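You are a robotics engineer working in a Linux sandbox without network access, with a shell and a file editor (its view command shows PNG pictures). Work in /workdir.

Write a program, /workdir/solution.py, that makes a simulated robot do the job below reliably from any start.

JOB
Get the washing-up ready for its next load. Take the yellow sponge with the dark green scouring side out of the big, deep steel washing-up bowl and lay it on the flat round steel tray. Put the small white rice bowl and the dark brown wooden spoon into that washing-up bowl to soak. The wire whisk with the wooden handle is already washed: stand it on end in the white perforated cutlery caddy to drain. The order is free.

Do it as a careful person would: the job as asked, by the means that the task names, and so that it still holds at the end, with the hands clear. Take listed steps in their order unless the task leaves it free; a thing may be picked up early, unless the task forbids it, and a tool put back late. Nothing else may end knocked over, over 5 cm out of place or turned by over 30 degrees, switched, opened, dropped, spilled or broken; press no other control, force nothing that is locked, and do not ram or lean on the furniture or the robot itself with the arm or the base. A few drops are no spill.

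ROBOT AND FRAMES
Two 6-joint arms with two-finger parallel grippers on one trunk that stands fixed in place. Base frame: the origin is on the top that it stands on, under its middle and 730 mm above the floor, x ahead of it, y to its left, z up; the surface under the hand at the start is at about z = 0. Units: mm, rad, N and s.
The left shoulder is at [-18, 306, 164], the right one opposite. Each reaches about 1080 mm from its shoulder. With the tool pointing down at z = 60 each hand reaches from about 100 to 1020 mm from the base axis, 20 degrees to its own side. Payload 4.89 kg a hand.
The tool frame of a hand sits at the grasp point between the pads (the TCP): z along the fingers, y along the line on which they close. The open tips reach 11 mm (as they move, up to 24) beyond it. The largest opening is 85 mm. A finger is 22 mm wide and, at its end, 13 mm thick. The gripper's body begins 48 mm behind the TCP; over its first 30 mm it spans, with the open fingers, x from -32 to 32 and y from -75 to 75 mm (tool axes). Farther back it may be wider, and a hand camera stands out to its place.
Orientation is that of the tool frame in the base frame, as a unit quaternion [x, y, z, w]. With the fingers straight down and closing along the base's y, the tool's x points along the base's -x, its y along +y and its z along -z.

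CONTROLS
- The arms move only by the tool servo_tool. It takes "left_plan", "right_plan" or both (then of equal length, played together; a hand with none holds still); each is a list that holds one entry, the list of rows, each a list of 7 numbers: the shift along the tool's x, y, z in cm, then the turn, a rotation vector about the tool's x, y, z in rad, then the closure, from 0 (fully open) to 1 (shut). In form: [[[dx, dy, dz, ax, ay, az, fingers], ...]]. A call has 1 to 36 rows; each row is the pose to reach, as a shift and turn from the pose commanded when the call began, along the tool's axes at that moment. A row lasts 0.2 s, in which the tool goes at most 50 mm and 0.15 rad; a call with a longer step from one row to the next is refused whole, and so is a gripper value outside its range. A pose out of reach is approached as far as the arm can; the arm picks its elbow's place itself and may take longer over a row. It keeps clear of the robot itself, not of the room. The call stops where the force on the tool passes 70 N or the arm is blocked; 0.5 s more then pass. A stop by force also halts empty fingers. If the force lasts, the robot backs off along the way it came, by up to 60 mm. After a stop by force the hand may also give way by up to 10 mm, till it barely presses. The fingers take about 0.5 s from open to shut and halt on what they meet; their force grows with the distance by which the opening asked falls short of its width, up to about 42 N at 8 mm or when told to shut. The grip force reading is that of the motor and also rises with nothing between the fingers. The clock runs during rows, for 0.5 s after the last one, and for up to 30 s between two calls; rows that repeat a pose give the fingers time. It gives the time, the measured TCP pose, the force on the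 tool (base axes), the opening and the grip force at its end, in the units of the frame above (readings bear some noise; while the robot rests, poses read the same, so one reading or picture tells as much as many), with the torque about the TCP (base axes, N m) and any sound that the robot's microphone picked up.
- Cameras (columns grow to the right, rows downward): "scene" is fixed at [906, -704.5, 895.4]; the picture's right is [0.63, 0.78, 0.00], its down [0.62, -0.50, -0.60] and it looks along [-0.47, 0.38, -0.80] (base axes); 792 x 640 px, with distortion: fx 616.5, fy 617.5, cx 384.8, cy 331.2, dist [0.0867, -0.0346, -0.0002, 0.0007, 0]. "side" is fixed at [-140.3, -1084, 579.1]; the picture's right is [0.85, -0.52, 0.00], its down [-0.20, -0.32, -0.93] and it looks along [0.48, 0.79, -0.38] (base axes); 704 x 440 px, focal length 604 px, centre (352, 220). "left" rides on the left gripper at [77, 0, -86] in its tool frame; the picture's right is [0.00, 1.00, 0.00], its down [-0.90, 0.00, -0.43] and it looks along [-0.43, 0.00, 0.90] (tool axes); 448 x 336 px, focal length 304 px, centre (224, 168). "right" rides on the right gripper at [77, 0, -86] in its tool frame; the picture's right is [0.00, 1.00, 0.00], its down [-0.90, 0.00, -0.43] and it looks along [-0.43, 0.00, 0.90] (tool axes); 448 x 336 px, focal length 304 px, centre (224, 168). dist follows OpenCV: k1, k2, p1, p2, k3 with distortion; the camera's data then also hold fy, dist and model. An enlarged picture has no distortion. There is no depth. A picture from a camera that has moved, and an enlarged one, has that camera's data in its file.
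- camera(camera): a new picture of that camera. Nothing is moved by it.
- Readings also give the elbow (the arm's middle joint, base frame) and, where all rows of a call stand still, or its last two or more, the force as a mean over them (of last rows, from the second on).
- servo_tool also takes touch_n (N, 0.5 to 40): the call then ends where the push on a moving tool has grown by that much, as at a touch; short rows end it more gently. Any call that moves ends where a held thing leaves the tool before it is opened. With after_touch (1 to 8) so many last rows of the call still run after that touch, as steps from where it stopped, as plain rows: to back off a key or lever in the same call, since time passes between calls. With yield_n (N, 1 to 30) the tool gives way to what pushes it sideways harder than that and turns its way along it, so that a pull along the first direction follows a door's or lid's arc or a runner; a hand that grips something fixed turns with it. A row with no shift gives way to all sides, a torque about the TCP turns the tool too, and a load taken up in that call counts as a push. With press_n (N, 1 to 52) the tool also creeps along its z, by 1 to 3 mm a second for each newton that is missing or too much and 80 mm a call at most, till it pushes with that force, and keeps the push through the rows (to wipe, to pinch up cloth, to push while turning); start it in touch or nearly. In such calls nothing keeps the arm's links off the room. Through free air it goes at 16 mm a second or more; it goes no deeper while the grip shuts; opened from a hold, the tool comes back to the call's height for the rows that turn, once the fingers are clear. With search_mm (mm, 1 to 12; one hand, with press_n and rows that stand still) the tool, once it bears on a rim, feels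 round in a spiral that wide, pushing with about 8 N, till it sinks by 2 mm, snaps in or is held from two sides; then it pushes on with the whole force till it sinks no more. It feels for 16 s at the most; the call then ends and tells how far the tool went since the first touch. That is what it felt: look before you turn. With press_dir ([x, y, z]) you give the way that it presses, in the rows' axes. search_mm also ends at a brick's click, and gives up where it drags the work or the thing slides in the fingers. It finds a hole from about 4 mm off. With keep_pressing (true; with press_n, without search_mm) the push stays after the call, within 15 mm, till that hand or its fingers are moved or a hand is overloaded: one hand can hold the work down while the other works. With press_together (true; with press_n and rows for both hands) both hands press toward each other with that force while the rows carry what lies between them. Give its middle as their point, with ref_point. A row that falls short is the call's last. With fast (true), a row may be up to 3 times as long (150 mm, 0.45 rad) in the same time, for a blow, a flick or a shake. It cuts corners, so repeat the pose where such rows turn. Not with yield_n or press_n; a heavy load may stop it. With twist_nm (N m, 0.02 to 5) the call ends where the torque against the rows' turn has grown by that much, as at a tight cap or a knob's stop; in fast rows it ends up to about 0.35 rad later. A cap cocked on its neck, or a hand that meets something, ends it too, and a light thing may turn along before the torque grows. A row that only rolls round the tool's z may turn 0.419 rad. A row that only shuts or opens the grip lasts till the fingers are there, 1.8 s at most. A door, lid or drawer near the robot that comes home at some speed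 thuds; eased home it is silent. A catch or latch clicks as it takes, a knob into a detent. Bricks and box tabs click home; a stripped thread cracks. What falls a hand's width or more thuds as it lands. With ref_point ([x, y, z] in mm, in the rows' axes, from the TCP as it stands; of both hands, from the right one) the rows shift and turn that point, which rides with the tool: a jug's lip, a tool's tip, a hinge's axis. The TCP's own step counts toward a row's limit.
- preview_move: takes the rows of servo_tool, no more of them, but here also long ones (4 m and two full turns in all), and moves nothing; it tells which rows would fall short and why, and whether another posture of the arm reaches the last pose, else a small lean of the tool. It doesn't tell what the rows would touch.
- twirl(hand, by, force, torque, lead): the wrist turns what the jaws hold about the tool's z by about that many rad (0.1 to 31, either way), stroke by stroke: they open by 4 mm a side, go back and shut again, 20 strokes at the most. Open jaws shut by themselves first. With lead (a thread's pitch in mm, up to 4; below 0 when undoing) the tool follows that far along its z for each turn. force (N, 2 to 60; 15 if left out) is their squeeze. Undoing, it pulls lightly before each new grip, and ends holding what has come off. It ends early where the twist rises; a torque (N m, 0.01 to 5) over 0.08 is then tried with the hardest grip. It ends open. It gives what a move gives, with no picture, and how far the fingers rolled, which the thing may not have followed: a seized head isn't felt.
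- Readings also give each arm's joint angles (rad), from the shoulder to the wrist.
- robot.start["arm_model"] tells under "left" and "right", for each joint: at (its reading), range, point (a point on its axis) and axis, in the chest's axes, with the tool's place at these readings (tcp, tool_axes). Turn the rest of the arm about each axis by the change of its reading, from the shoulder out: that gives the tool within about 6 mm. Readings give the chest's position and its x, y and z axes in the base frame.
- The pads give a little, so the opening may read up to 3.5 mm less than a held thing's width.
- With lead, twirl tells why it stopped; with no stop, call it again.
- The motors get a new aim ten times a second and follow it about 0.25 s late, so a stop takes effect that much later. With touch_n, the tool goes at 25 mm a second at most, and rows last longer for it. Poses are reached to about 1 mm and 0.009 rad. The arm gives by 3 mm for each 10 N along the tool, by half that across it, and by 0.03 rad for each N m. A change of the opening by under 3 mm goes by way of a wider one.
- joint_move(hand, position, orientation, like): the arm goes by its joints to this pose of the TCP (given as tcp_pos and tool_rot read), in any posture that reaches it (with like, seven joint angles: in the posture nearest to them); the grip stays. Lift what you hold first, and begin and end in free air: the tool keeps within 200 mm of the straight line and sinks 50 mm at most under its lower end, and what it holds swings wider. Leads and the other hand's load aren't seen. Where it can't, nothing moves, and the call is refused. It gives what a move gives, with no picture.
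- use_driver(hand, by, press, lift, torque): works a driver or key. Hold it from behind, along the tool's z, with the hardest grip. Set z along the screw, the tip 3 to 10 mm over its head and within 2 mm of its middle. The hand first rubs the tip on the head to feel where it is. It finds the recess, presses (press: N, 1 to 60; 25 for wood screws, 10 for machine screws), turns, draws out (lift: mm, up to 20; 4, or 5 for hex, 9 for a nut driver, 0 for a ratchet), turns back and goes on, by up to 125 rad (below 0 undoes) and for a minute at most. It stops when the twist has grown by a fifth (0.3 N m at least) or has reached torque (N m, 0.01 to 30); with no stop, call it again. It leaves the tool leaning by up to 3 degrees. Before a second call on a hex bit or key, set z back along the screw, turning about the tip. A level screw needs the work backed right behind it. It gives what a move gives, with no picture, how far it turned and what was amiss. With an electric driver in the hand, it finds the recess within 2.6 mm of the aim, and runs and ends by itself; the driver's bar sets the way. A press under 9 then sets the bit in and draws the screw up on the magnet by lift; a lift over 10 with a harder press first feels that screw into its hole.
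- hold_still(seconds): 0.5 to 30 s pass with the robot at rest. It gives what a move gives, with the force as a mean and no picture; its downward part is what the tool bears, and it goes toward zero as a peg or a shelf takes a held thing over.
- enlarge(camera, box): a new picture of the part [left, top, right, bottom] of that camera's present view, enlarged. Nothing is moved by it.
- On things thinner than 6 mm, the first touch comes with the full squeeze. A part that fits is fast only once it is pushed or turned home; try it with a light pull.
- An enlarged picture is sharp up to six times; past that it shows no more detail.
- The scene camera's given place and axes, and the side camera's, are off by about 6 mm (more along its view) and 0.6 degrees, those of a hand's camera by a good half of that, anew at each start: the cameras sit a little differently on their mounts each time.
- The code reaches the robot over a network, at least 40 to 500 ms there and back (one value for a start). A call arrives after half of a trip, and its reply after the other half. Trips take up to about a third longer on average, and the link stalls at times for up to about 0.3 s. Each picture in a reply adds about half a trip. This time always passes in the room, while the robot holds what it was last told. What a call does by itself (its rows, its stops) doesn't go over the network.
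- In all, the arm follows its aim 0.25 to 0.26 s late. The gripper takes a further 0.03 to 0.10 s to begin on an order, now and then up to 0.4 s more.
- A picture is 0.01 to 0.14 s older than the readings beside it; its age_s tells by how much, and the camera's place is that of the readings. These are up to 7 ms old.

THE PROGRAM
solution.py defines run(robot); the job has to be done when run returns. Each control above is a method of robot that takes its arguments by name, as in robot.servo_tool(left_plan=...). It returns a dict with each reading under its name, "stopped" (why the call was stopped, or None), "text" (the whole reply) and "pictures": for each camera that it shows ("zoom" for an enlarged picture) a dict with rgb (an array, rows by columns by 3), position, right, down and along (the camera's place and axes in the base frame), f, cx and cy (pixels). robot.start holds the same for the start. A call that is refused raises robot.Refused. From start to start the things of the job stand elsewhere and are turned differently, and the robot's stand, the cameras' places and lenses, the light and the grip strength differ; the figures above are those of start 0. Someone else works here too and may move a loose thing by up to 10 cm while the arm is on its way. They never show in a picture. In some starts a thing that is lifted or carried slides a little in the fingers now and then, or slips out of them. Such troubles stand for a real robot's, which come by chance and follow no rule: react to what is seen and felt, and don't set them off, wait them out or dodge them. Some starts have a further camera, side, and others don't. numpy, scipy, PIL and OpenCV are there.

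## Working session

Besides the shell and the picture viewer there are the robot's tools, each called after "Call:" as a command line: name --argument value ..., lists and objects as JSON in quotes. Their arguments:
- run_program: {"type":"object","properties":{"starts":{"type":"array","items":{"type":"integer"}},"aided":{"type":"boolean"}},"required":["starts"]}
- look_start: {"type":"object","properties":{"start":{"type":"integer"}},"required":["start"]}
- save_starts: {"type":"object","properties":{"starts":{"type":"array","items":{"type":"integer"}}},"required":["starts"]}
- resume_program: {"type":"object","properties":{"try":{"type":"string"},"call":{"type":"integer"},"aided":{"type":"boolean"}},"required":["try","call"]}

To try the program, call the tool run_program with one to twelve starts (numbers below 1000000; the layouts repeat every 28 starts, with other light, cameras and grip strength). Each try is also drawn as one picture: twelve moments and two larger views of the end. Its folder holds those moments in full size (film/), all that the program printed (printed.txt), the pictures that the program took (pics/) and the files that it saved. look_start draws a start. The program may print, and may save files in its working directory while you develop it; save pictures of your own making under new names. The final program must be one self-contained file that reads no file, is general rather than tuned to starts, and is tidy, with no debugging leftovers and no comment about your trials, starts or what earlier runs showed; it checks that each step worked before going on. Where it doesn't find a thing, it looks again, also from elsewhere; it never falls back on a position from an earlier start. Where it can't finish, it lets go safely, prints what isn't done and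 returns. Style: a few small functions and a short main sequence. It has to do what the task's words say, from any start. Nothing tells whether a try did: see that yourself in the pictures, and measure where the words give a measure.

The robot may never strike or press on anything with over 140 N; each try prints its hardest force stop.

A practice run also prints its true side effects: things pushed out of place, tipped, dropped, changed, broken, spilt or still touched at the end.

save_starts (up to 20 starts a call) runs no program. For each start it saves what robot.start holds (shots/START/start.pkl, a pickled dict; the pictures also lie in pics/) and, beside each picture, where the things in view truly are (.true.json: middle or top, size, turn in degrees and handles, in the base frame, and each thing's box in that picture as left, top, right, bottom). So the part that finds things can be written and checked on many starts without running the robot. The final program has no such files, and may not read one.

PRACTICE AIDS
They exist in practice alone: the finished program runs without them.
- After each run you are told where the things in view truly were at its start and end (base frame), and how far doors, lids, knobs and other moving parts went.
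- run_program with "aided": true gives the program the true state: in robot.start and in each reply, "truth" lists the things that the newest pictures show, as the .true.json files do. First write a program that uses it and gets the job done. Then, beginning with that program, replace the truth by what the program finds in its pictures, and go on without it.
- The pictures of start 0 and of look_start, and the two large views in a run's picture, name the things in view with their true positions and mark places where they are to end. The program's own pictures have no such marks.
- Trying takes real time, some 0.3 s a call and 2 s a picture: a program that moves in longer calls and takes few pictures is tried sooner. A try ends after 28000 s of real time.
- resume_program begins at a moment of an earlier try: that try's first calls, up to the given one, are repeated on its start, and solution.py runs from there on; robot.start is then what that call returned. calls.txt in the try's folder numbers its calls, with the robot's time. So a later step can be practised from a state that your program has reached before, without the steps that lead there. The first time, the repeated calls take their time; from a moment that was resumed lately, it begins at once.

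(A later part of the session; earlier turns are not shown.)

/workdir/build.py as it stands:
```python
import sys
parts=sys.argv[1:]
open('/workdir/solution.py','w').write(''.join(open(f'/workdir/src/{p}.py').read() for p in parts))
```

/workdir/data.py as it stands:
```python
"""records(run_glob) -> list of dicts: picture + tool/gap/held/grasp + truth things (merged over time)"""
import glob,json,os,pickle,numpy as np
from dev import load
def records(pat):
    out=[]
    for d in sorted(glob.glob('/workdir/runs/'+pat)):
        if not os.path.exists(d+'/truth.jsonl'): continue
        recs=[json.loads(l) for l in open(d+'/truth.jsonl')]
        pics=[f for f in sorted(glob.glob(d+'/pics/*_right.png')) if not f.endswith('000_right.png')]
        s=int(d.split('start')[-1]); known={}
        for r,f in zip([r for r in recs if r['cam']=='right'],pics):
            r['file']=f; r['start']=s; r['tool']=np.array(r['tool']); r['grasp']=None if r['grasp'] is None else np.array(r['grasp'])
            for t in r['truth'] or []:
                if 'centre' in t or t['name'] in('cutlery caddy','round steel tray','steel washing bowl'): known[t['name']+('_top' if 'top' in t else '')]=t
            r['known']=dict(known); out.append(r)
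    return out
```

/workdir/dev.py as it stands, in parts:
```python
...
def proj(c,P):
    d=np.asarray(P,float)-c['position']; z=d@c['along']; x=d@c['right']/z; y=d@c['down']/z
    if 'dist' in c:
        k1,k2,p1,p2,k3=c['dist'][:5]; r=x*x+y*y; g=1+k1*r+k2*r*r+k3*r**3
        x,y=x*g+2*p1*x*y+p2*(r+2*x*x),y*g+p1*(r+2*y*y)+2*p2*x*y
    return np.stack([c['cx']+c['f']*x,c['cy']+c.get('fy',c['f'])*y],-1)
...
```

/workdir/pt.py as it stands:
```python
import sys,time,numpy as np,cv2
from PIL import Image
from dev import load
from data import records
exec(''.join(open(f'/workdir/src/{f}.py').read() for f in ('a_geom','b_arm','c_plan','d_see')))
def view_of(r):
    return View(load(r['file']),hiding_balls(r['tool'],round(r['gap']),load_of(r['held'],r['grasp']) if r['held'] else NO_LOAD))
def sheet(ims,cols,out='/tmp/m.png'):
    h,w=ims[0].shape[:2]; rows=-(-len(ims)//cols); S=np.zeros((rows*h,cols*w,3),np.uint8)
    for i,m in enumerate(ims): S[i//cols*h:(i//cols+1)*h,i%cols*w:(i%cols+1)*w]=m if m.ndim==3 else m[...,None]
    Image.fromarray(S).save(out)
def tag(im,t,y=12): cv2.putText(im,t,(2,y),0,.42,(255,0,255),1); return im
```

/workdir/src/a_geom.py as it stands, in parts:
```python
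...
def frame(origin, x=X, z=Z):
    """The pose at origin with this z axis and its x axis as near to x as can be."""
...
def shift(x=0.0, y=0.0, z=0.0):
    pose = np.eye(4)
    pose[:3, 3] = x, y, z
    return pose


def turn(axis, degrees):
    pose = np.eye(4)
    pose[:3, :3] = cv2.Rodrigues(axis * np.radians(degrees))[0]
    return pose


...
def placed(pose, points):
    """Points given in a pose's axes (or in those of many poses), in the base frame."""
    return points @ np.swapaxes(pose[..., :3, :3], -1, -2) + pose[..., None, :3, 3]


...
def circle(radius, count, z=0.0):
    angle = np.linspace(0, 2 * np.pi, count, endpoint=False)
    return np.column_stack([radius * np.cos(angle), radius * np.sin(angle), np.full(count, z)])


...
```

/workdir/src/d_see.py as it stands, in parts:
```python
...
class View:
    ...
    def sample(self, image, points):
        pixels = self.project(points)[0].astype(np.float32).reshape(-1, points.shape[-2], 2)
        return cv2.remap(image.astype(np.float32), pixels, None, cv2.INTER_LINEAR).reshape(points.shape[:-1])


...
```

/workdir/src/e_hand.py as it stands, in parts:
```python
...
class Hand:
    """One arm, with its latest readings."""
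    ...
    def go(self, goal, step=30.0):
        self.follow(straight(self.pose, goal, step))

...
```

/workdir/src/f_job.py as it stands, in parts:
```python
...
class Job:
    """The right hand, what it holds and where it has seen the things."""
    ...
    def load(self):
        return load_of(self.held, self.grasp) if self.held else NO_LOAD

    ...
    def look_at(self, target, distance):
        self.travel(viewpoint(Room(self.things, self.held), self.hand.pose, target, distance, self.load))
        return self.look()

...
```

View /tmp/m.png

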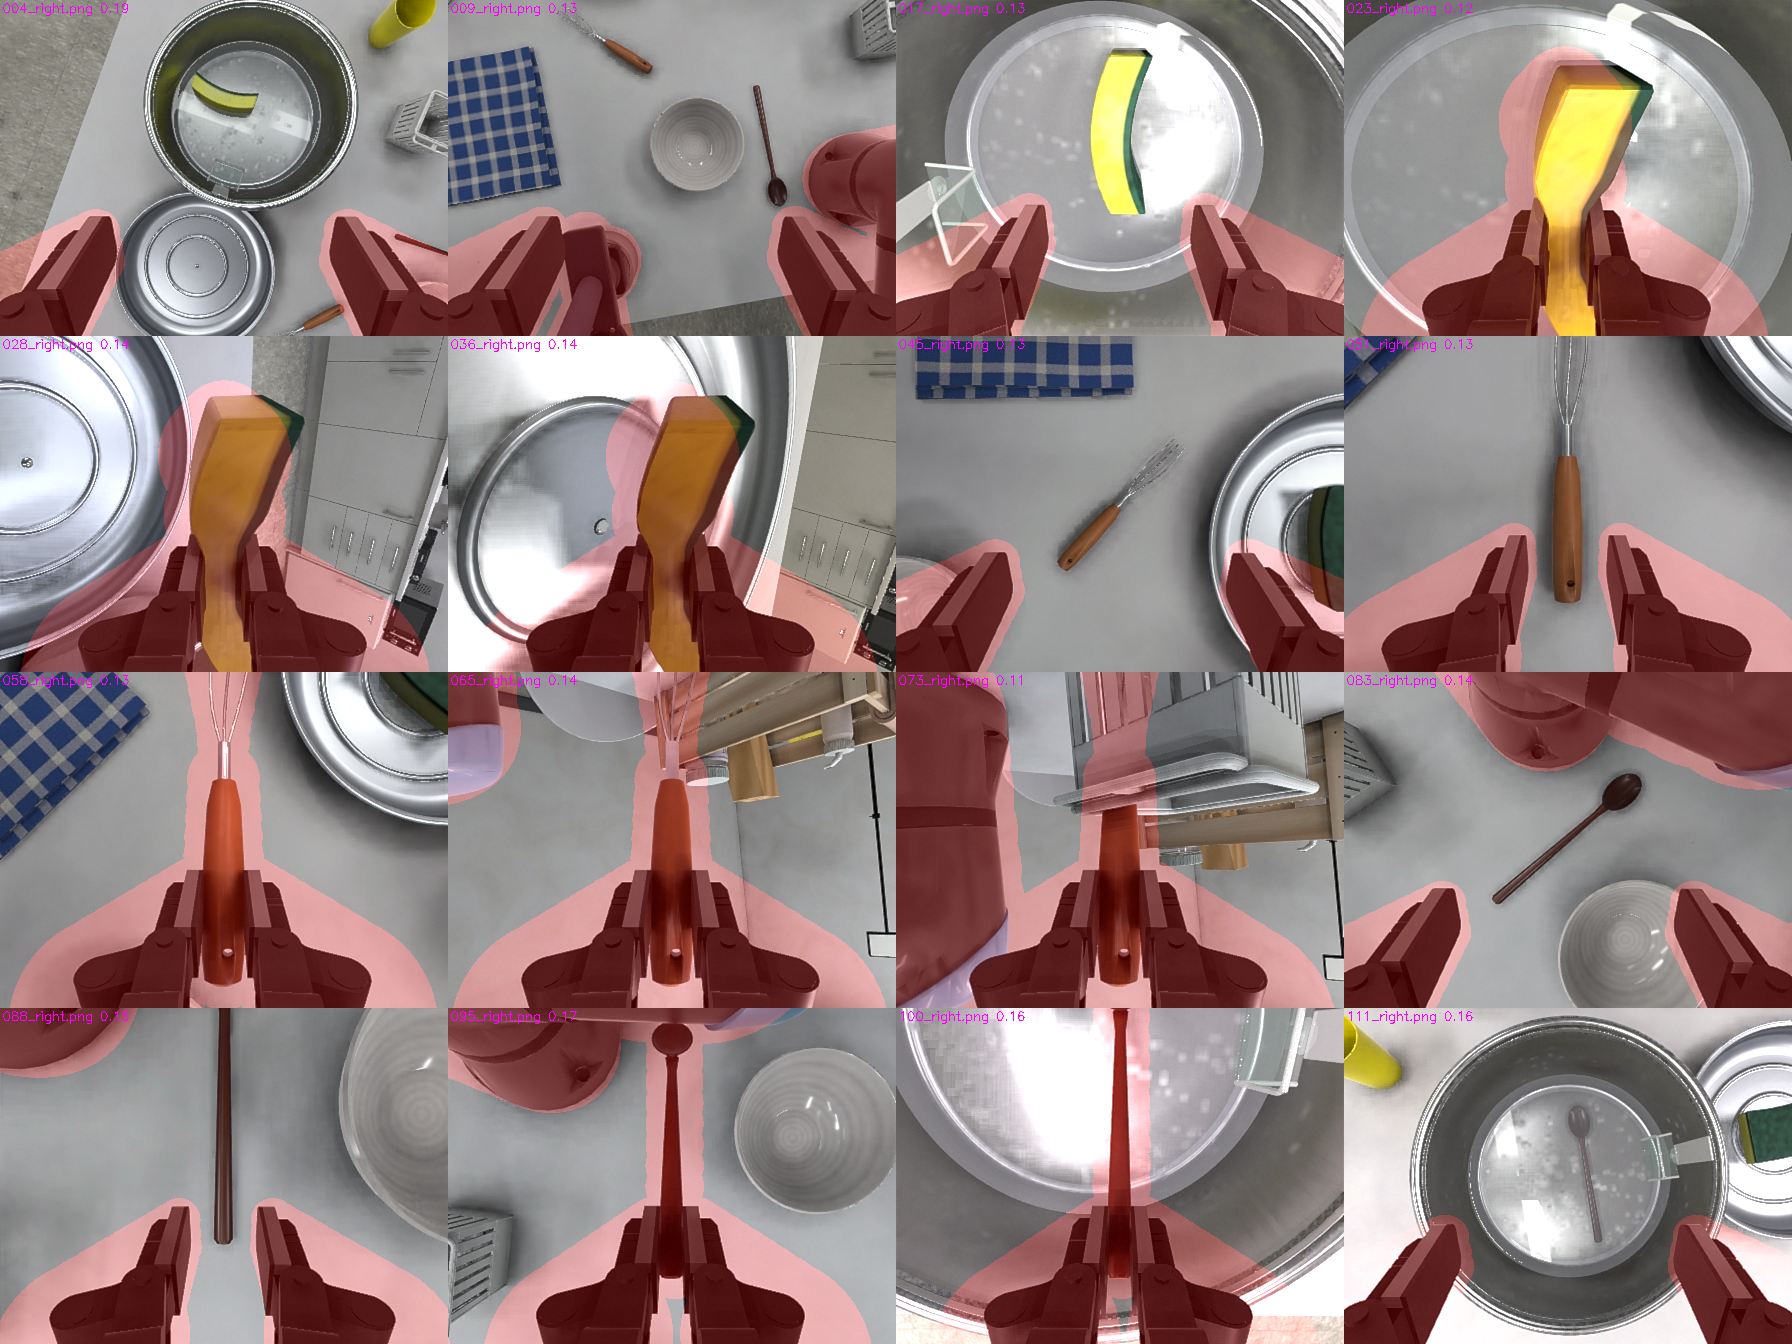

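```bash
cd /workdir && cat >> pt.py <<'E'
def true_poses(r):
    d=r['known']; t={}
    c=lambda n: np.array(d[n].get('centre',d[n].get('top')),float)
    if 'steel washing bowl_top' in d: t['basin']=shift(*(c('steel washing bowl_top')[:2]+[0,20]))
    elif 'steel washing bowl' in d: t['basin']=shift(*c('steel washing bowl')[:2])
    last=lambda n:[k for k in (n+'_top',n) if k in d and d[k] in r['truth']] or [k for k in (n+'_top',n) if k in d]
    for k in last('round steel tray')[:1]: t['tray']=shift(*c(k)[:2])
    for k in last('cutlery caddy')[:1]: t['caddy']=shift(*c(k)[:2])@turn(Z,d[k]['yaw'])@shift(0 if 'top' in k else -5)
    if 'rice bowl' in d: t['bowl']=shift(*c('rice bowl')[:2],c('rice bowl')[2]-31)
    if 'basin' in t:
        b=t['basin'][:3,3]; t['jug']=shift(*(b+(-95,627,0))); t['cup']=shift(*(b+(-195,-243,0)))
    for k,n,L,z in (('spoon','wooden eating spoon',200,3),('whisk','wire egg whisk',178,8.5)):
        if n in d:
            a=np.radians(d[n]['yaw']);u=np.array([np.cos(a),np.sin(a),0])
            t[k]=frame(c(n)-u*L/2,Z,u)
    if 'scouring sponge' in d:
        s=d['scouring sponge']; C=np.array(s['corners']); u=np.linalg.svd(C-C.mean(0))[2][0]*(1,1,0)
        t['sponge']=frame(c('scouring sponge')-Z,u,Z)
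        if s['top_z']-s['centre'][2]<27: t['sponge']=t['sponge']@turn(X,90)
    return t
E
python3 - <<'E'
from pt import *
R=[r for r in records('014_*') if r['tool'][2,2]<-0.75]
ims=[]
for name,half in (('jug',110),('cup',80),('caddy',80),('bowl',90),('tray',170),('basin',190)):
    n=0
    for r in R[::3]:
        t=true_poses(r)
        if name not in t or r['held']==name: continue
        c=load(r['file']); 
        from dev import proj
        ring=placed(t[name],circle(half*0.6,12,RIMS[name][0])); uv=proj(c,ring)
        if not ((uv>0).all() and (uv<(448,300)).all()) or c['position'][2]<RIMS[name][0]+100: continue
        v=view_of(r); g=np.linspace(-half,half,220); P=placed(t[name],np.dstack([*np.meshgrid(g,g),np.full((220,220),RIMS[name][0])]))
        im=np.dstack([v.sample(v.rgb[...,k],P) for k in range(3)]); im=np.clip(im*150,0,255).astype(np.uint8).copy()
        for e in RIMS[name][2]:
            e=(e+RIMS[name][1])*110/half
            for a in np.arange(4)*np.pi/2: cv2.circle(im,(int(110+e*np.cos(a)),int(110+e*np.sin(a))),1,(255,0,0),-1)
        ims.append(tag(im,'%s %d h%d'%(name,r['start'],c['position'][2]))); n+=1
        if n==8: break
    ims+=[np.zeros((220,220,3),np.uint8)]*(8-n)
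sheet(ims,8)
E
```

```text
(no output)
```

View /tmp/m.png

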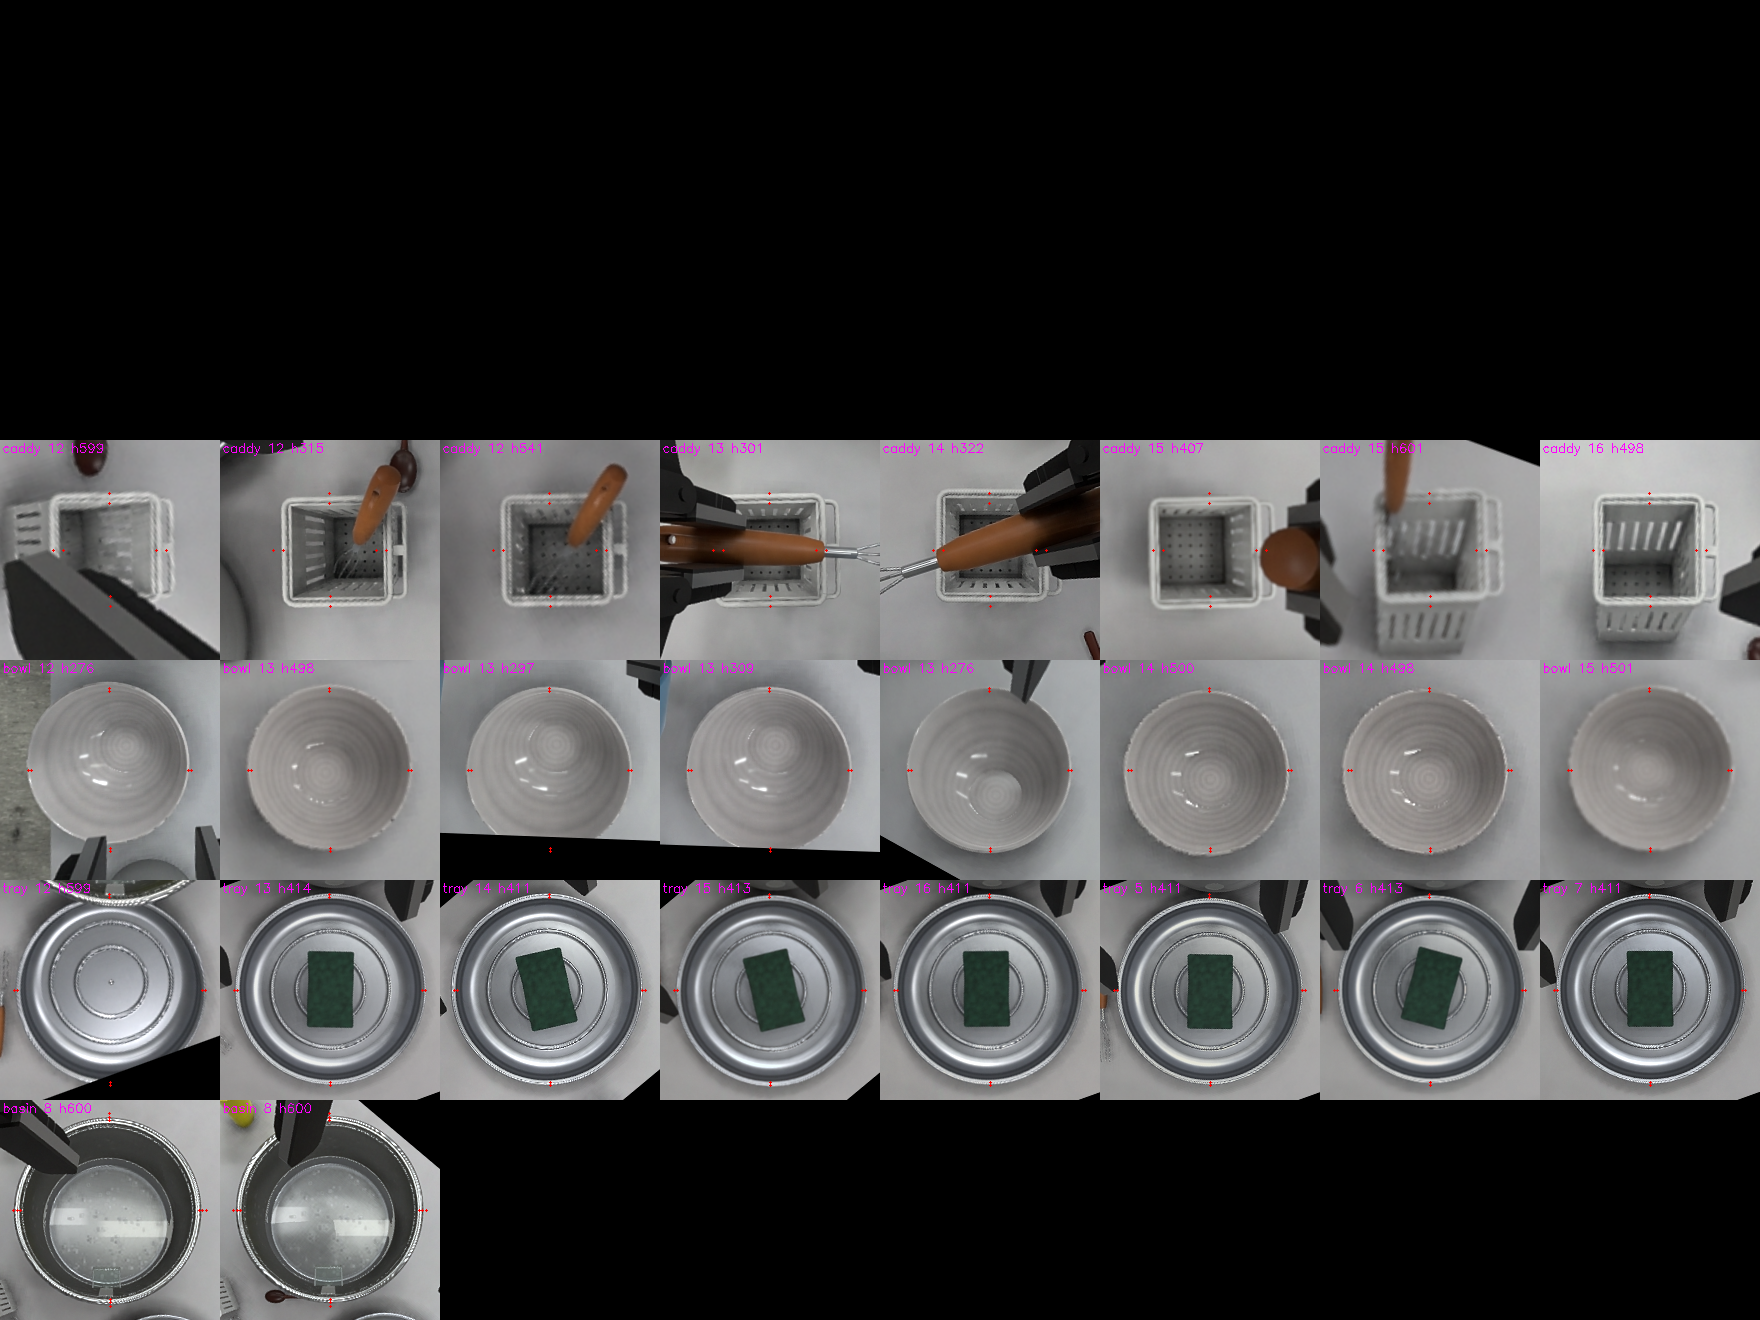

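```bash
cd /workdir && cat > src/exp.py <<'E'

def run(robot):
    Hand(robot, 'left').go(frame((330, 560, 480), -X, -Z), 40)
    job = Job(robot)
    for x,y,h in [(600,-450,600),(400,-640,560),(290,-380,540),(90,-170,500),(320,-110,520),(470,100,580),(620,-130,560)]:
        try: job.look_at((x,y,0),h)
        except Retry as e: print(x,y,e)
E
python3 build.py a_geom b_arm c_plan e_hand f_job shim_truth exp
```

```text
(no output)
```

Call:
run_program --starts '[0,3,4,10,11,17,19,21,22,23]' --aided true

```text
start 0: the program ran to its end; ended at 31 s after 15 calls; force stops 0; side effects: none; picture: runs/017_start0/film.png
truly, at the start (base frame, mm): scouring sponge middle [645.0, -521.0, 41.0]; round steel tray top [585.0, -200.0, 3.0], turned -90.0 degrees; rice bowl middle [65.0, -146.0, 31.0], turned -167.0 degrees; steel washing bowl top [595.0, -527.0, 3.0], turned -90.0 degrees; wooden eating spoon middle [255.0, -431.0, 4.0], turned 45.0 degrees; wire egg whisk middle [388.0, -246.0, 9.0], turned -90.0 degrees; cutlery caddy top [302.0, -214.0, 2.0], turned 67.0 degrees; lid middle [595.0, 255.0, 282.0], turned 90.0 degrees; measuring jug middle [500.0, 120.0, 73.0], turned 60.0 degrees; plastic cup middle [400.0, -750.0, 56.0], turned -90.0 degrees; steel washing bowl middle [595.0, -507.0, 69.0], turned -90.0 degrees; olive oil bottle middle [595.0, 255.0, 144.0], turned 90.0 degrees
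truly, at the end (base frame, mm): scouring sponge middle [645.0, -521.0, 41.0]; round steel tray top [585.0, -200.0, 3.0], turned -90.0 degrees; rice bowl middle [65.0, -146.0, 31.0], turned -167.0 degrees; steel washing bowl top [595.0, -527.0, 3.0], turned -90.0 degrees; wooden eating spoon middle [255.0, -431.0, 4.0], turned 45.0 degrees; wire egg whisk middle [388.0, -246.0, 9.0], turned -90.0 degrees; cutlery caddy top [302.0, -214.0, 2.0], turned 67.0 degrees; spray bottle trigger middle [198.0, 442.0, 225.0], turned to -0.0 degrees (shut 0.0, open 20.0); lid middle [595.0, 255.0, 282.0], turned 90.0 degrees; spray bottle middle [230.0, 460.0, 135.0], turned 30.0 degrees; measuring jug middle [500.0, 120.0, 73.0], turned 60.0 degrees
truly, parts that move: spray bottle trigger turns from 0 (shut) to 20 (open) degrees: -0 at the start, -0 to -0 on the way, -0 at the end

start 3: the program ran to its end; ended at 31 s after 15 calls; force stops 0; side effects: none; picture: runs/017_start3/film.png
truly, at the start (base frame, mm): scouring sponge middle [595.0, -471.0, 41.0]; round steel tray top [672.0, -106.0, 3.0], turned 87.0 degrees; rice bowl middle [52.0, -181.0, 31.0], turned -123.0 degrees; steel washing bowl top [545.0, -477.0, 3.0], turned -90.0 degrees; wooden eating spoon middle [242.0, -255.0, 4.0], turned 121.0 degrees; wire egg whisk middle [420.0, -79.0, 9.0], turned 76.0 degrees; cutlery caddy top [304.0, -473.0, 2.0], turned 135.0 degrees; plastic cup middle [350.0, -700.0, 56.0], turned -90.0 degrees; cutlery caddy middle [301.0, -469.0, 54.0], turned 134.0 degrees; steel washing bowl middle [545.0, -457.0, 69.0], turned -90.0 degrees; chopping board middle [466.0, -943.0, 160.0], turned 0.0 degrees; chopping board middle [475.0, -943.0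, 160.0], turned 0.0 degrees; measuring jug middle [450.0, 170.0, 73.0], turned 60.0 degrees; lid middle [545.0, 305.0, 282.0], turned 90.0 degrees
truly, at the end (base frame, mm): scouring sponge middle [595.0, -471.0, 41.0]; round steel tray top [672.0, -106.0, 3.0], turned 87.0 degrees; rice bowl middle [52.0, -181.0, 31.0], turned -123.0 degrees; steel washing bowl top [545.0, -477.0, 3.0], turned -90.0 degrees; wooden eating spoon middle [242.0, -255.0, 4.0], turned 121.0 degrees; wire egg whisk middle [420.0, -79.0, 9.0], turned 76.0 degrees; cutlery caddy top [304.0, -473.0, 2.0], turned 135.0 degrees; spray bottle trigger middle [148.0, 492.0, 225.0], turned to -0.0 degrees (shut 0.0, open 20.0); lid middle [545.0, 305.0, 282.0], turned 90.0 degrees; spray bottle middle [180.0, 510.0, 135.0], turned 30.0 degrees; round steel tray middle [672.0, -106.0, 20.0], turned 87.0 degrees
truly, parts that move: spray bottle trigger turns from 0 (shut) to 20 (open) degrees: -0 at the start, -0 to -0 on the way, -0 at the end

start 4: the program ran to its end; ended at 29 s after 15 calls; force stops 0; side effects: none; picture: runs/017_start4/film.png
truly, at the start (base frame, mm): scouring sponge middle [645.0, -471.0, 41.0]; round steel tray top [605.0, -99.0, 3.0], turned -1.0 degrees; rice bowl middle [76.0, -248.0, 31.0], turned 82.0 degrees; steel washing bowl top [595.0, -477.0, 3.0], turned -90.0 degrees; wooden eating spoon middle [199.0, -315.0, 4.0], turned 92.0 degrees; wire egg whisk middle [358.0, -190.0, 9.0], turned -82.0 degrees; cutlery caddy top [294.0, -438.0, 2.0], turned 123.0 degrees; lid middle [595.0, 305.0, 282.0], turned 90.0 degrees; measuring jug middle [500.0, 170.0, 73.0], turned 60.0 degrees; steel washing bowl middle [595.0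, -457.0, 69.0], turned -90.0 degrees; cutlery caddy middle [291.0, -434.0, 54.0], turned 122.0 degrees; round steel tray middle [605.0, -99.0, 20.0], turned -1.0 degrees; plastic cup middle [400.0, -700.0, 56.0], turned -90.0 degrees
truly, at the end (base frame, mm): scouring sponge middle [645.0, -471.0, 41.0]; round steel tray top [605.0, -99.0, 3.0], turned -1.0 degrees; rice bowl middle [76.0, -248.0, 31.0], turned 82.0 degrees; steel washing bowl top [595.0, -477.0, 3.0], turned -90.0 degrees; wooden eating spoon middle [199.0, -315.0, 4.0], turned 92.0 degrees; wire egg whisk middle [358.0, -190.0, 9.0], turned -82.0 degrees; cutlery caddy top [294.0, -438.0, 2.0], turned 123.0 degrees; spray bottle trigger middle [198.0, 492.0, 225.0], turned to -0.0 degrees (shut 0.0, open 20.0); spray bottle middle [230.0, 510.0, 135.0], turned 30.0 degrees; lid middle [595.0, 305.0, 282.0], turned 90.0 degrees; round steel tray middle [605.0, -99.0, 20.0], turned -1.0 degrees
truly, parts that move: spray bottle trigger turns from 0 (shut) to 20 (open) degrees: -0 at the start, -0 to -0 on the way, -0 at the end

start 10: the program ran to its end; ended at 28 s after 15 calls; force stops 0; side effects: none; picture: runs/017_start10/film.png
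truly, at the start (base frame, mm): scouring sponge middle [645.0, -421.0, 41.0]; round steel tray top [585.0, -100.0, 3.0], turned -90.0 degrees; rice bowl middle [227.0, -324.0, 31.0], turned -178.0 degrees; steel washing bowl top [595.0, -427.0, 3.0], turned -90.0 degrees; wooden eating spoon middle [300.0, -130.0, 4.0], turned -90.0 degrees; wire egg whisk middle [395.0, -368.0, 9.0], turned -85.0 degrees; cutlery caddy top [308.0, -476.0, 2.0], turned 111.0 degrees; chopping board middle [516.0, -893.0, 160.0], turned 0.0 degrees; chopping board middle [525.0, -893.0, 160.0], turned 0.0 degrees; plastic cup middle [400.0, -650.0, 56.0], turned -90.0 degrees; round steel tray middle [585.0, -100.0, 20.0], turned -90.0 degrees; cutlery caddy middle [306.0, -471.0, 54.0], turned 110.0 degrees
truly, at the end (base frame, mm): scouring sponge middle [645.0, -421.0, 41.0]; round steel tray top [585.0, -100.0, 3.0], turned -90.0 degrees; rice bowl middle [227.0, -324.0, 31.0], turned -178.0 degrees; steel washing bowl top [595.0, -427.0, 3.0], turned -90.0 degrees; wooden eating spoon middle [300.0, -130.0, 4.0], turned -90.0 degrees; wire egg whisk middle [395.0, -368.0, 9.0], turned -85.0 degrees; cutlery caddy top [308.0, -476.0, 2.0], turned 111.0 degrees; round steel tray middle [585.0, -100.0, 20.0], turned -90.0 degrees

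start 11: the program ran to its end; ended at 32 s after 15 calls; force stops 0; side effects: none; picture: runs/017_start11/film.png
truly, at the start (base frame, mm): scouring sponge middle [595.0, -471.0, 41.0]; round steel tray top [535.0, -150.0, 3.0], turned -90.0 degrees; rice bowl middle [72.0, -158.0, 31.0], turned -113.0 degrees; steel washing bowl top [545.0, -477.0, 3.0], turned -90.0 degrees; wooden eating spoon middle [250.0, -180.0, 4.0], turned -90.0 degrees; wire egg whisk middle [298.0, -187.0, 9.0], turned -91.0 degrees; cutlery caddy top [299.0, -445.0, 2.0], turned 11.0 degrees; measuring jug middle [450.0, 170.0, 73.0], turned 60.0 degrees; round steel tray middle [535.0, -150.0, 20.0], turned -90.0 degrees; lid middle [545.0, 305.0, 282.0], turned 90.0 degrees; plastic cup middle [350.0, -700.0, 56.0], turned -90.0 degrees; steel washing bowl middle [545.0, -457.0, 69.0], turned -90.0 degrees
truly, at the end (base frame, mm): scouring sponge middle [595.0, -471.0, 41.0]; round steel tray top [535.0, -150.0, 3.0], turned -90.0 degrees; rice bowl middle [72.0, -158.0, 31.0], turned -113.0 degrees; steel washing bowl top [545.0, -477.0, 3.0], turned -90.0 degrees; wooden eating spoon middle [250.0, -180.0, 4.0], turned -90.0 degrees; wire egg whisk middle [298.0, -187.0, 9.0], turned -91.0 degrees; cutlery caddy top [299.0, -445.0, 2.0], turned 11.0 degrees; lid middle [545.0, 305.0, 282.0], turned 90.0 degrees; spray bottle middle [180.0, 510.0, 135.0], turned 30.0 degrees; round steel tray middle [535.0, -150.0, 20.0], turned -90.0 degrees

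start 17: the program ran to its end; ended at 26 s after 15 calls; force stops 0; side effects: none; picture: runs/017_start17/film.png
truly, at the start (base frame, mm): scouring sponge middle [645.0, -421.0, 41.0]; round steel tray top [585.0, -100.0, 3.0], turned -90.0 degrees; rice bowl middle [172.0, -101.0, 31.0], turned -77.0 degrees; steel washing bowl top [595.0, -427.0, 3.0], turned -90.0 degrees; wooden eating spoon middle [112.0, -254.0, 4.0], turned -5.0 degrees; wire egg whisk middle [352.0, -35.0, 9.0], turned 132.0 degrees; cutlery caddy top [248.0, -359.0, 2.0], turned -111.0 degrees; cutlery caddy middle [246.0, -364.0, 54.0], turned -112.0 degrees; round steel tray middle [585.0, -100.0, 20.0], turned -90.0 degrees; measuring jug middle [500.0, 220.0, 73.0], turned 60.0 degrees; lid middle [595.0, 355.0, 282.0], turned 90.0 degrees
truly, at the end (base frame, mm): scouring sponge middle [645.0, -421.0, 41.0]; round steel tray top [585.0, -100.0, 3.0], turned -90.0 degrees; rice bowl middle [172.0, -101.0, 31.0], turned -77.0 degrees; steel washing bowl top [595.0, -427.0, 3.0], turned -90.0 degrees; wooden eating spoon middle [112.0, -254.0, 4.0], turned -5.0 degrees; wire egg whisk middle [352.0, -35.0, 9.0], turned 132.0 degrees; spray bottle trigger middle [198.0, 542.0, 225.0], turned to -0.0 degrees (shut 0.0, open 20.0); lid middle [595.0, 355.0, 282.0], turned 90.0 degrees; spray bottle middle [230.0, 560.0, 135.0], turned 30.0 degrees; round steel tray middle [585.0, -100.0, 20.0], turned -90.0 degrees
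truly, parts that move: spray bottle trigger turns from 0 (shut) to 20 (open) degrees: -0 at the start, -0 to -0 on the way, -0 at the end

start 19: the program ran to its end; ended at 33 s after 15 calls; force stops 0; side effects: none; picture: runs/017_start19/film.png
truly, at the start (base frame, mm): scouring sponge middle [645.0, -421.0, 41.0]; round steel tray top [585.0, -100.0, 3.0], turned -90.0 degrees; rice bowl middle [11.0, -211.0, 31.0], turned -62.0 degrees; steel washing bowl top [595.0, -427.0, 3.0], turned -90.0 degrees; wooden eating spoon middle [297.0, -94.0, 4.0], turned 92.0 degrees; wire egg whisk middle [356.0, -135.0, 9.0], turned -83.0 degrees; cutlery caddy top [282.0, -409.0, 2.0], turned 163.0 degrees; round steel tray middle [585.0, -100.0, 20.0], turned -90.0 degrees; plastic cup middle [400.0, -650.0, 56.0], turned -90.0 degrees; cutlery caddy middle [277.0, -408.0, 54.0], turned 162.0 degrees; steel washing bowl middle [595.0, -407.0, 69.0], turned -90.0 degrees; measuring jug middle [500.0, 220.0, 73.0], turned 60.0 degrees; lid middle [595.0, 355.0, 282.0], turned 90.0 degrees
truly, at the end (base frame, mm): scouring sponge middle [645.0, -421.0, 41.0]; round steel tray top [585.0, -100.0, 3.0], turned -90.0 degrees; rice bowl middle [11.0, -211.0, 31.0], turned -62.0 degrees; steel washing bowl top [595.0, -427.0, 3.0], turned -90.0 degrees; wooden eating spoon middle [297.0, -94.0, 4.0], turned 92.0 degrees; wire egg whisk middle [356.0, -135.0, 9.0], turned -83.0 degrees; cutlery caddy top [282.0, -409.0, 2.0], turned 163.0 degrees; lid middle [595.0, 355.0, 282.0], turned 90.0 degrees; spray bottle middle [230.0, 560.0, 135.0], turned 30.0 degrees; round steel tray middle [585.0, -100.0, 20.0], turned -90.0 degrees

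start 21: the program ran to its end; ended at 30 s after 15 calls; force stops 0; side effects: none; picture: runs/017_start21/film.png
truly, at the start (base frame, mm): scouring sponge middle [645.0, -421.0, 41.0]; round steel tray top [557.0, -66.0, 3.0], turned -91.0 degrees; rice bowl middle [173.0, -192.0, 31.0], turned -132.0 degrees; steel washing bowl top [595.0, -427.0, 3.0], turned -90.0 degrees; wooden eating spoon middle [333.0, -225.0, 4.0], turned -94.0 degrees; wire egg whisk middle [184.0, -52.0, 9.0], turned 178.0 degrees; cutlery caddy top [291.0, -496.0, 2.0], turned 141.0 degrees; plastic cup middle [400.0, -650.0, 56.0], turned -90.0 degrees; cutlery caddy middle [287.0, -493.0, 54.0], turned 140.0 degrees; round steel tray middle [557.0, -66.0, 20.0], turned -91.0 degrees; lid middle [595.0, 355.0, 282.0], turned 90.0 degrees; measuring jug middle [500.0, 220.0, 73.0], turned 60.0 degrees
truly, at the end (base frame, mm): scouring sponge middle [645.0, -421.0, 41.0]; round steel tray top [557.0, -66.0, 3.0], turned -91.0 degrees; rice bowl middle [173.0, -192.0, 31.0], turned -132.0 degrees; steel washing bowl top [595.0, -427.0, 3.0], turned -90.0 degrees; wooden eating spoon middle [333.0, -225.0, 4.0], turned -94.0 degrees; wire egg whisk middle [184.0, -52.0, 9.0], turned 178.0 degrees; cutlery caddy top [291.0, -496.0, 2.0], turned 141.0 degrees; spray bottle trigger middle [198.0, 542.0, 225.0], turned to -0.0 degrees (shut 0.0, open 20.0); lid middle [595.0, 355.0, 282.0], turned 90.0 degrees; spray bottle middle [230.0, 560.0, 135.0], turned 30.0 degrees; round steel tray middle [557.0, -66.0, 20.0], turned -91.0 degrees
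truly, parts that move: spray bottle trigger turns from 0 (shut) to 20 (open) degrees: -0 at the start, -0 to -0 on the way, -0 at the end

start 22: the program ran to its end; ended at 32 s after 15 calls; force stops 0; side effects: none; picture: runs/017_start22/film.png
truly, at the start (base frame, mm): scouring sponge middle [645.0, -421.0, 41.0]; round steel tray top [585.0, -100.0, 3.0], turned -90.0 degrees; rice bowl middle [-5.0, -169.0, 31.0], turned 127.0 degrees; steel washing bowl top [595.0, -427.0, 3.0], turned -90.0 degrees; wooden eating spoon middle [229.0, -296.0, 4.0], turned -85.0 degrees; wire egg whisk middle [375.0, -120.0, 9.0], turned -71.0 degrees; cutlery caddy top [359.0, -324.0, 2.0], turned 122.0 degrees; lid middle [595.0, 355.0, 282.0], turned 90.0 degrees; cutlery caddy middle [356.0, -320.0, 54.0], turned 121.0 degrees; measuring jug middle [500.0, 220.0, 73.0], turned 60.0 degrees; plastic cup middle [400.0, -650.0, 56.0], turned -90.0 degrees; round steel tray middle [585.0, -100.0, 20.0], turned -90.0 degrees; steel washing bowl middle [595.0, -407.0, 69.0], turned -90.0 degrees
truly, at the end (base frame, mm): scouring sponge middle [645.0, -421.0, 41.0]; round steel tray top [585.0, -100.0, 3.0], turned -90.0 degrees; rice bowl middle [-5.0, -169.0, 31.0], turned 127.0 degrees; steel washing bowl top [595.0, -427.0, 3.0], turned -90.0 degrees; wooden eating spoon middle [229.0, -296.0, 4.0], turned -85.0 degrees; wire egg whisk middle [375.0, -120.0, 9.0], turned -71.0 degrees; cutlery caddy top [359.0, -324.0, 2.0], turned 122.0 degrees; lid middle [595.0, 355.0, 282.0], turned 90.0 degrees; round steel tray middle [585.0, -100.0, 20.0], turned -90.0 degrees

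start 23: the program ran to its end; ended at 31 s after 15 calls; force stops 0; side effects: none; picture: runs/017_start23/film.png
truly, at the start (base frame, mm): scouring sponge middle [645.0, -521.0, 41.0]; round steel tray top [585.0, -200.0, 3.0], turned -90.0 degrees; rice bowl middle [102.0, -134.0, 31.0], turned 99.0 degrees; steel washing bowl top [595.0, -527.0, 3.0], turned -90.0 degrees; wooden eating spoon middle [319.0, -176.0, 4.0], turned -89.0 degrees; wire egg whisk middle [386.0, -211.0, 9.0], turned 77.0 degrees; steel washing bowl middle [595.0, -507.0, 69.0], turned -90.0 degrees; measuring jug middle [500.0, 120.0, 73.0], turned 60.0 degrees; cutlery caddy middle [266.0, -490.0, 54.0], turned -100.0 degrees; round steel tray middle [585.0, -200.0, 20.0], turned -90.0 degrees; plastic cup middle [400.0, -750.0, 56.0], turned -90.0 degrees; olive oil bottle middle [595.0, 255.0, 144.0], turned 90.0 degrees
truly, at the end (base frame, mm): scouring sponge middle [645.0, -521.0, 41.0]; round steel tray top [585.0, -200.0, 3.0], turned -90.0 degrees; rice bowl middle [102.0, -134.0, 31.0], turned 99.0 degrees; steel washing bowl top [595.0, -527.0, 3.0], turned -90.0 degrees; wooden eating spoon middle [319.0, -176.0, 4.0], turned -89.0 degrees; wire egg whisk middle [386.0, -211.0, 9.0], turned 77.0 degrees
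```

```bash
cd /workdir && python3 - <<'E'
from pt import *
from dev import proj
import matplotlib; matplotlib.use('Agg'); import matplotlib.pyplot as plt
E
python3 - <<'E'
from pt import *
from dev import proj
R=records('017_*')
ims=[]
for name,half in (('jug',110),('cup',80)):
    n=0
    for r in R:
        t=true_poses(r)
        c=load(r['file']); 
        ring=placed(t[name],circle(half*0.5,12,RIMS[name][0])); uv=proj(c,ring)
        if not ((uv>(60,0)).all() and (uv<(388,230)).all()): continue
        v=view_of(r); g=np.linspace(-half,half,220); P=placed(t[name],np.dstack([*np.meshgrid(g,g),np.full((220,220),RIMS[name][0])]))
        im=np.dstack([v.sample(v.rgb[...,k],P) for k in range(3)]); im=np.clip(im*150,0,255).astype(np.uint8).copy()
        for e in RIMS[name][2]:
            e=(e+RIMS[name][1])*110/half
            for a in np.arange(4)*np.pi/2: cv2.circle(im,(int(110+e*np.cos(a)),int(110+e*np.sin(a))),1,(255,0,0),-1)
        ims.append(tag(im,'%s %d h%d'%(name,r['start'],c['position'][2]))); n+=1
        if n==8: break
    ims+=[np.zeros((220,220,3),np.uint8)]*(8-n)
sheet(ims,8,'/tmp/a.png')
sheet([load(r['file'])['rgb'] for r in R if r['start'] in (4,17,10)][:20:1][:14]+[load(r['file'])['rgb'] for r in R if r['start']==4][2:4],4,'/tmp/b.png')
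a,b=[np.array(Image.open(f)) for f in('/tmp/a.png','/tmp/b.png')]
Image.fromarray(np.vstack([a,b[:,:1760]])).save('/tmp/m.png')
E
```

```text
Traceback (most recent call last):
  File "<stdin>", line 3, in <module>
ModuleNotFoundError: No module named 'matplotlib'
```

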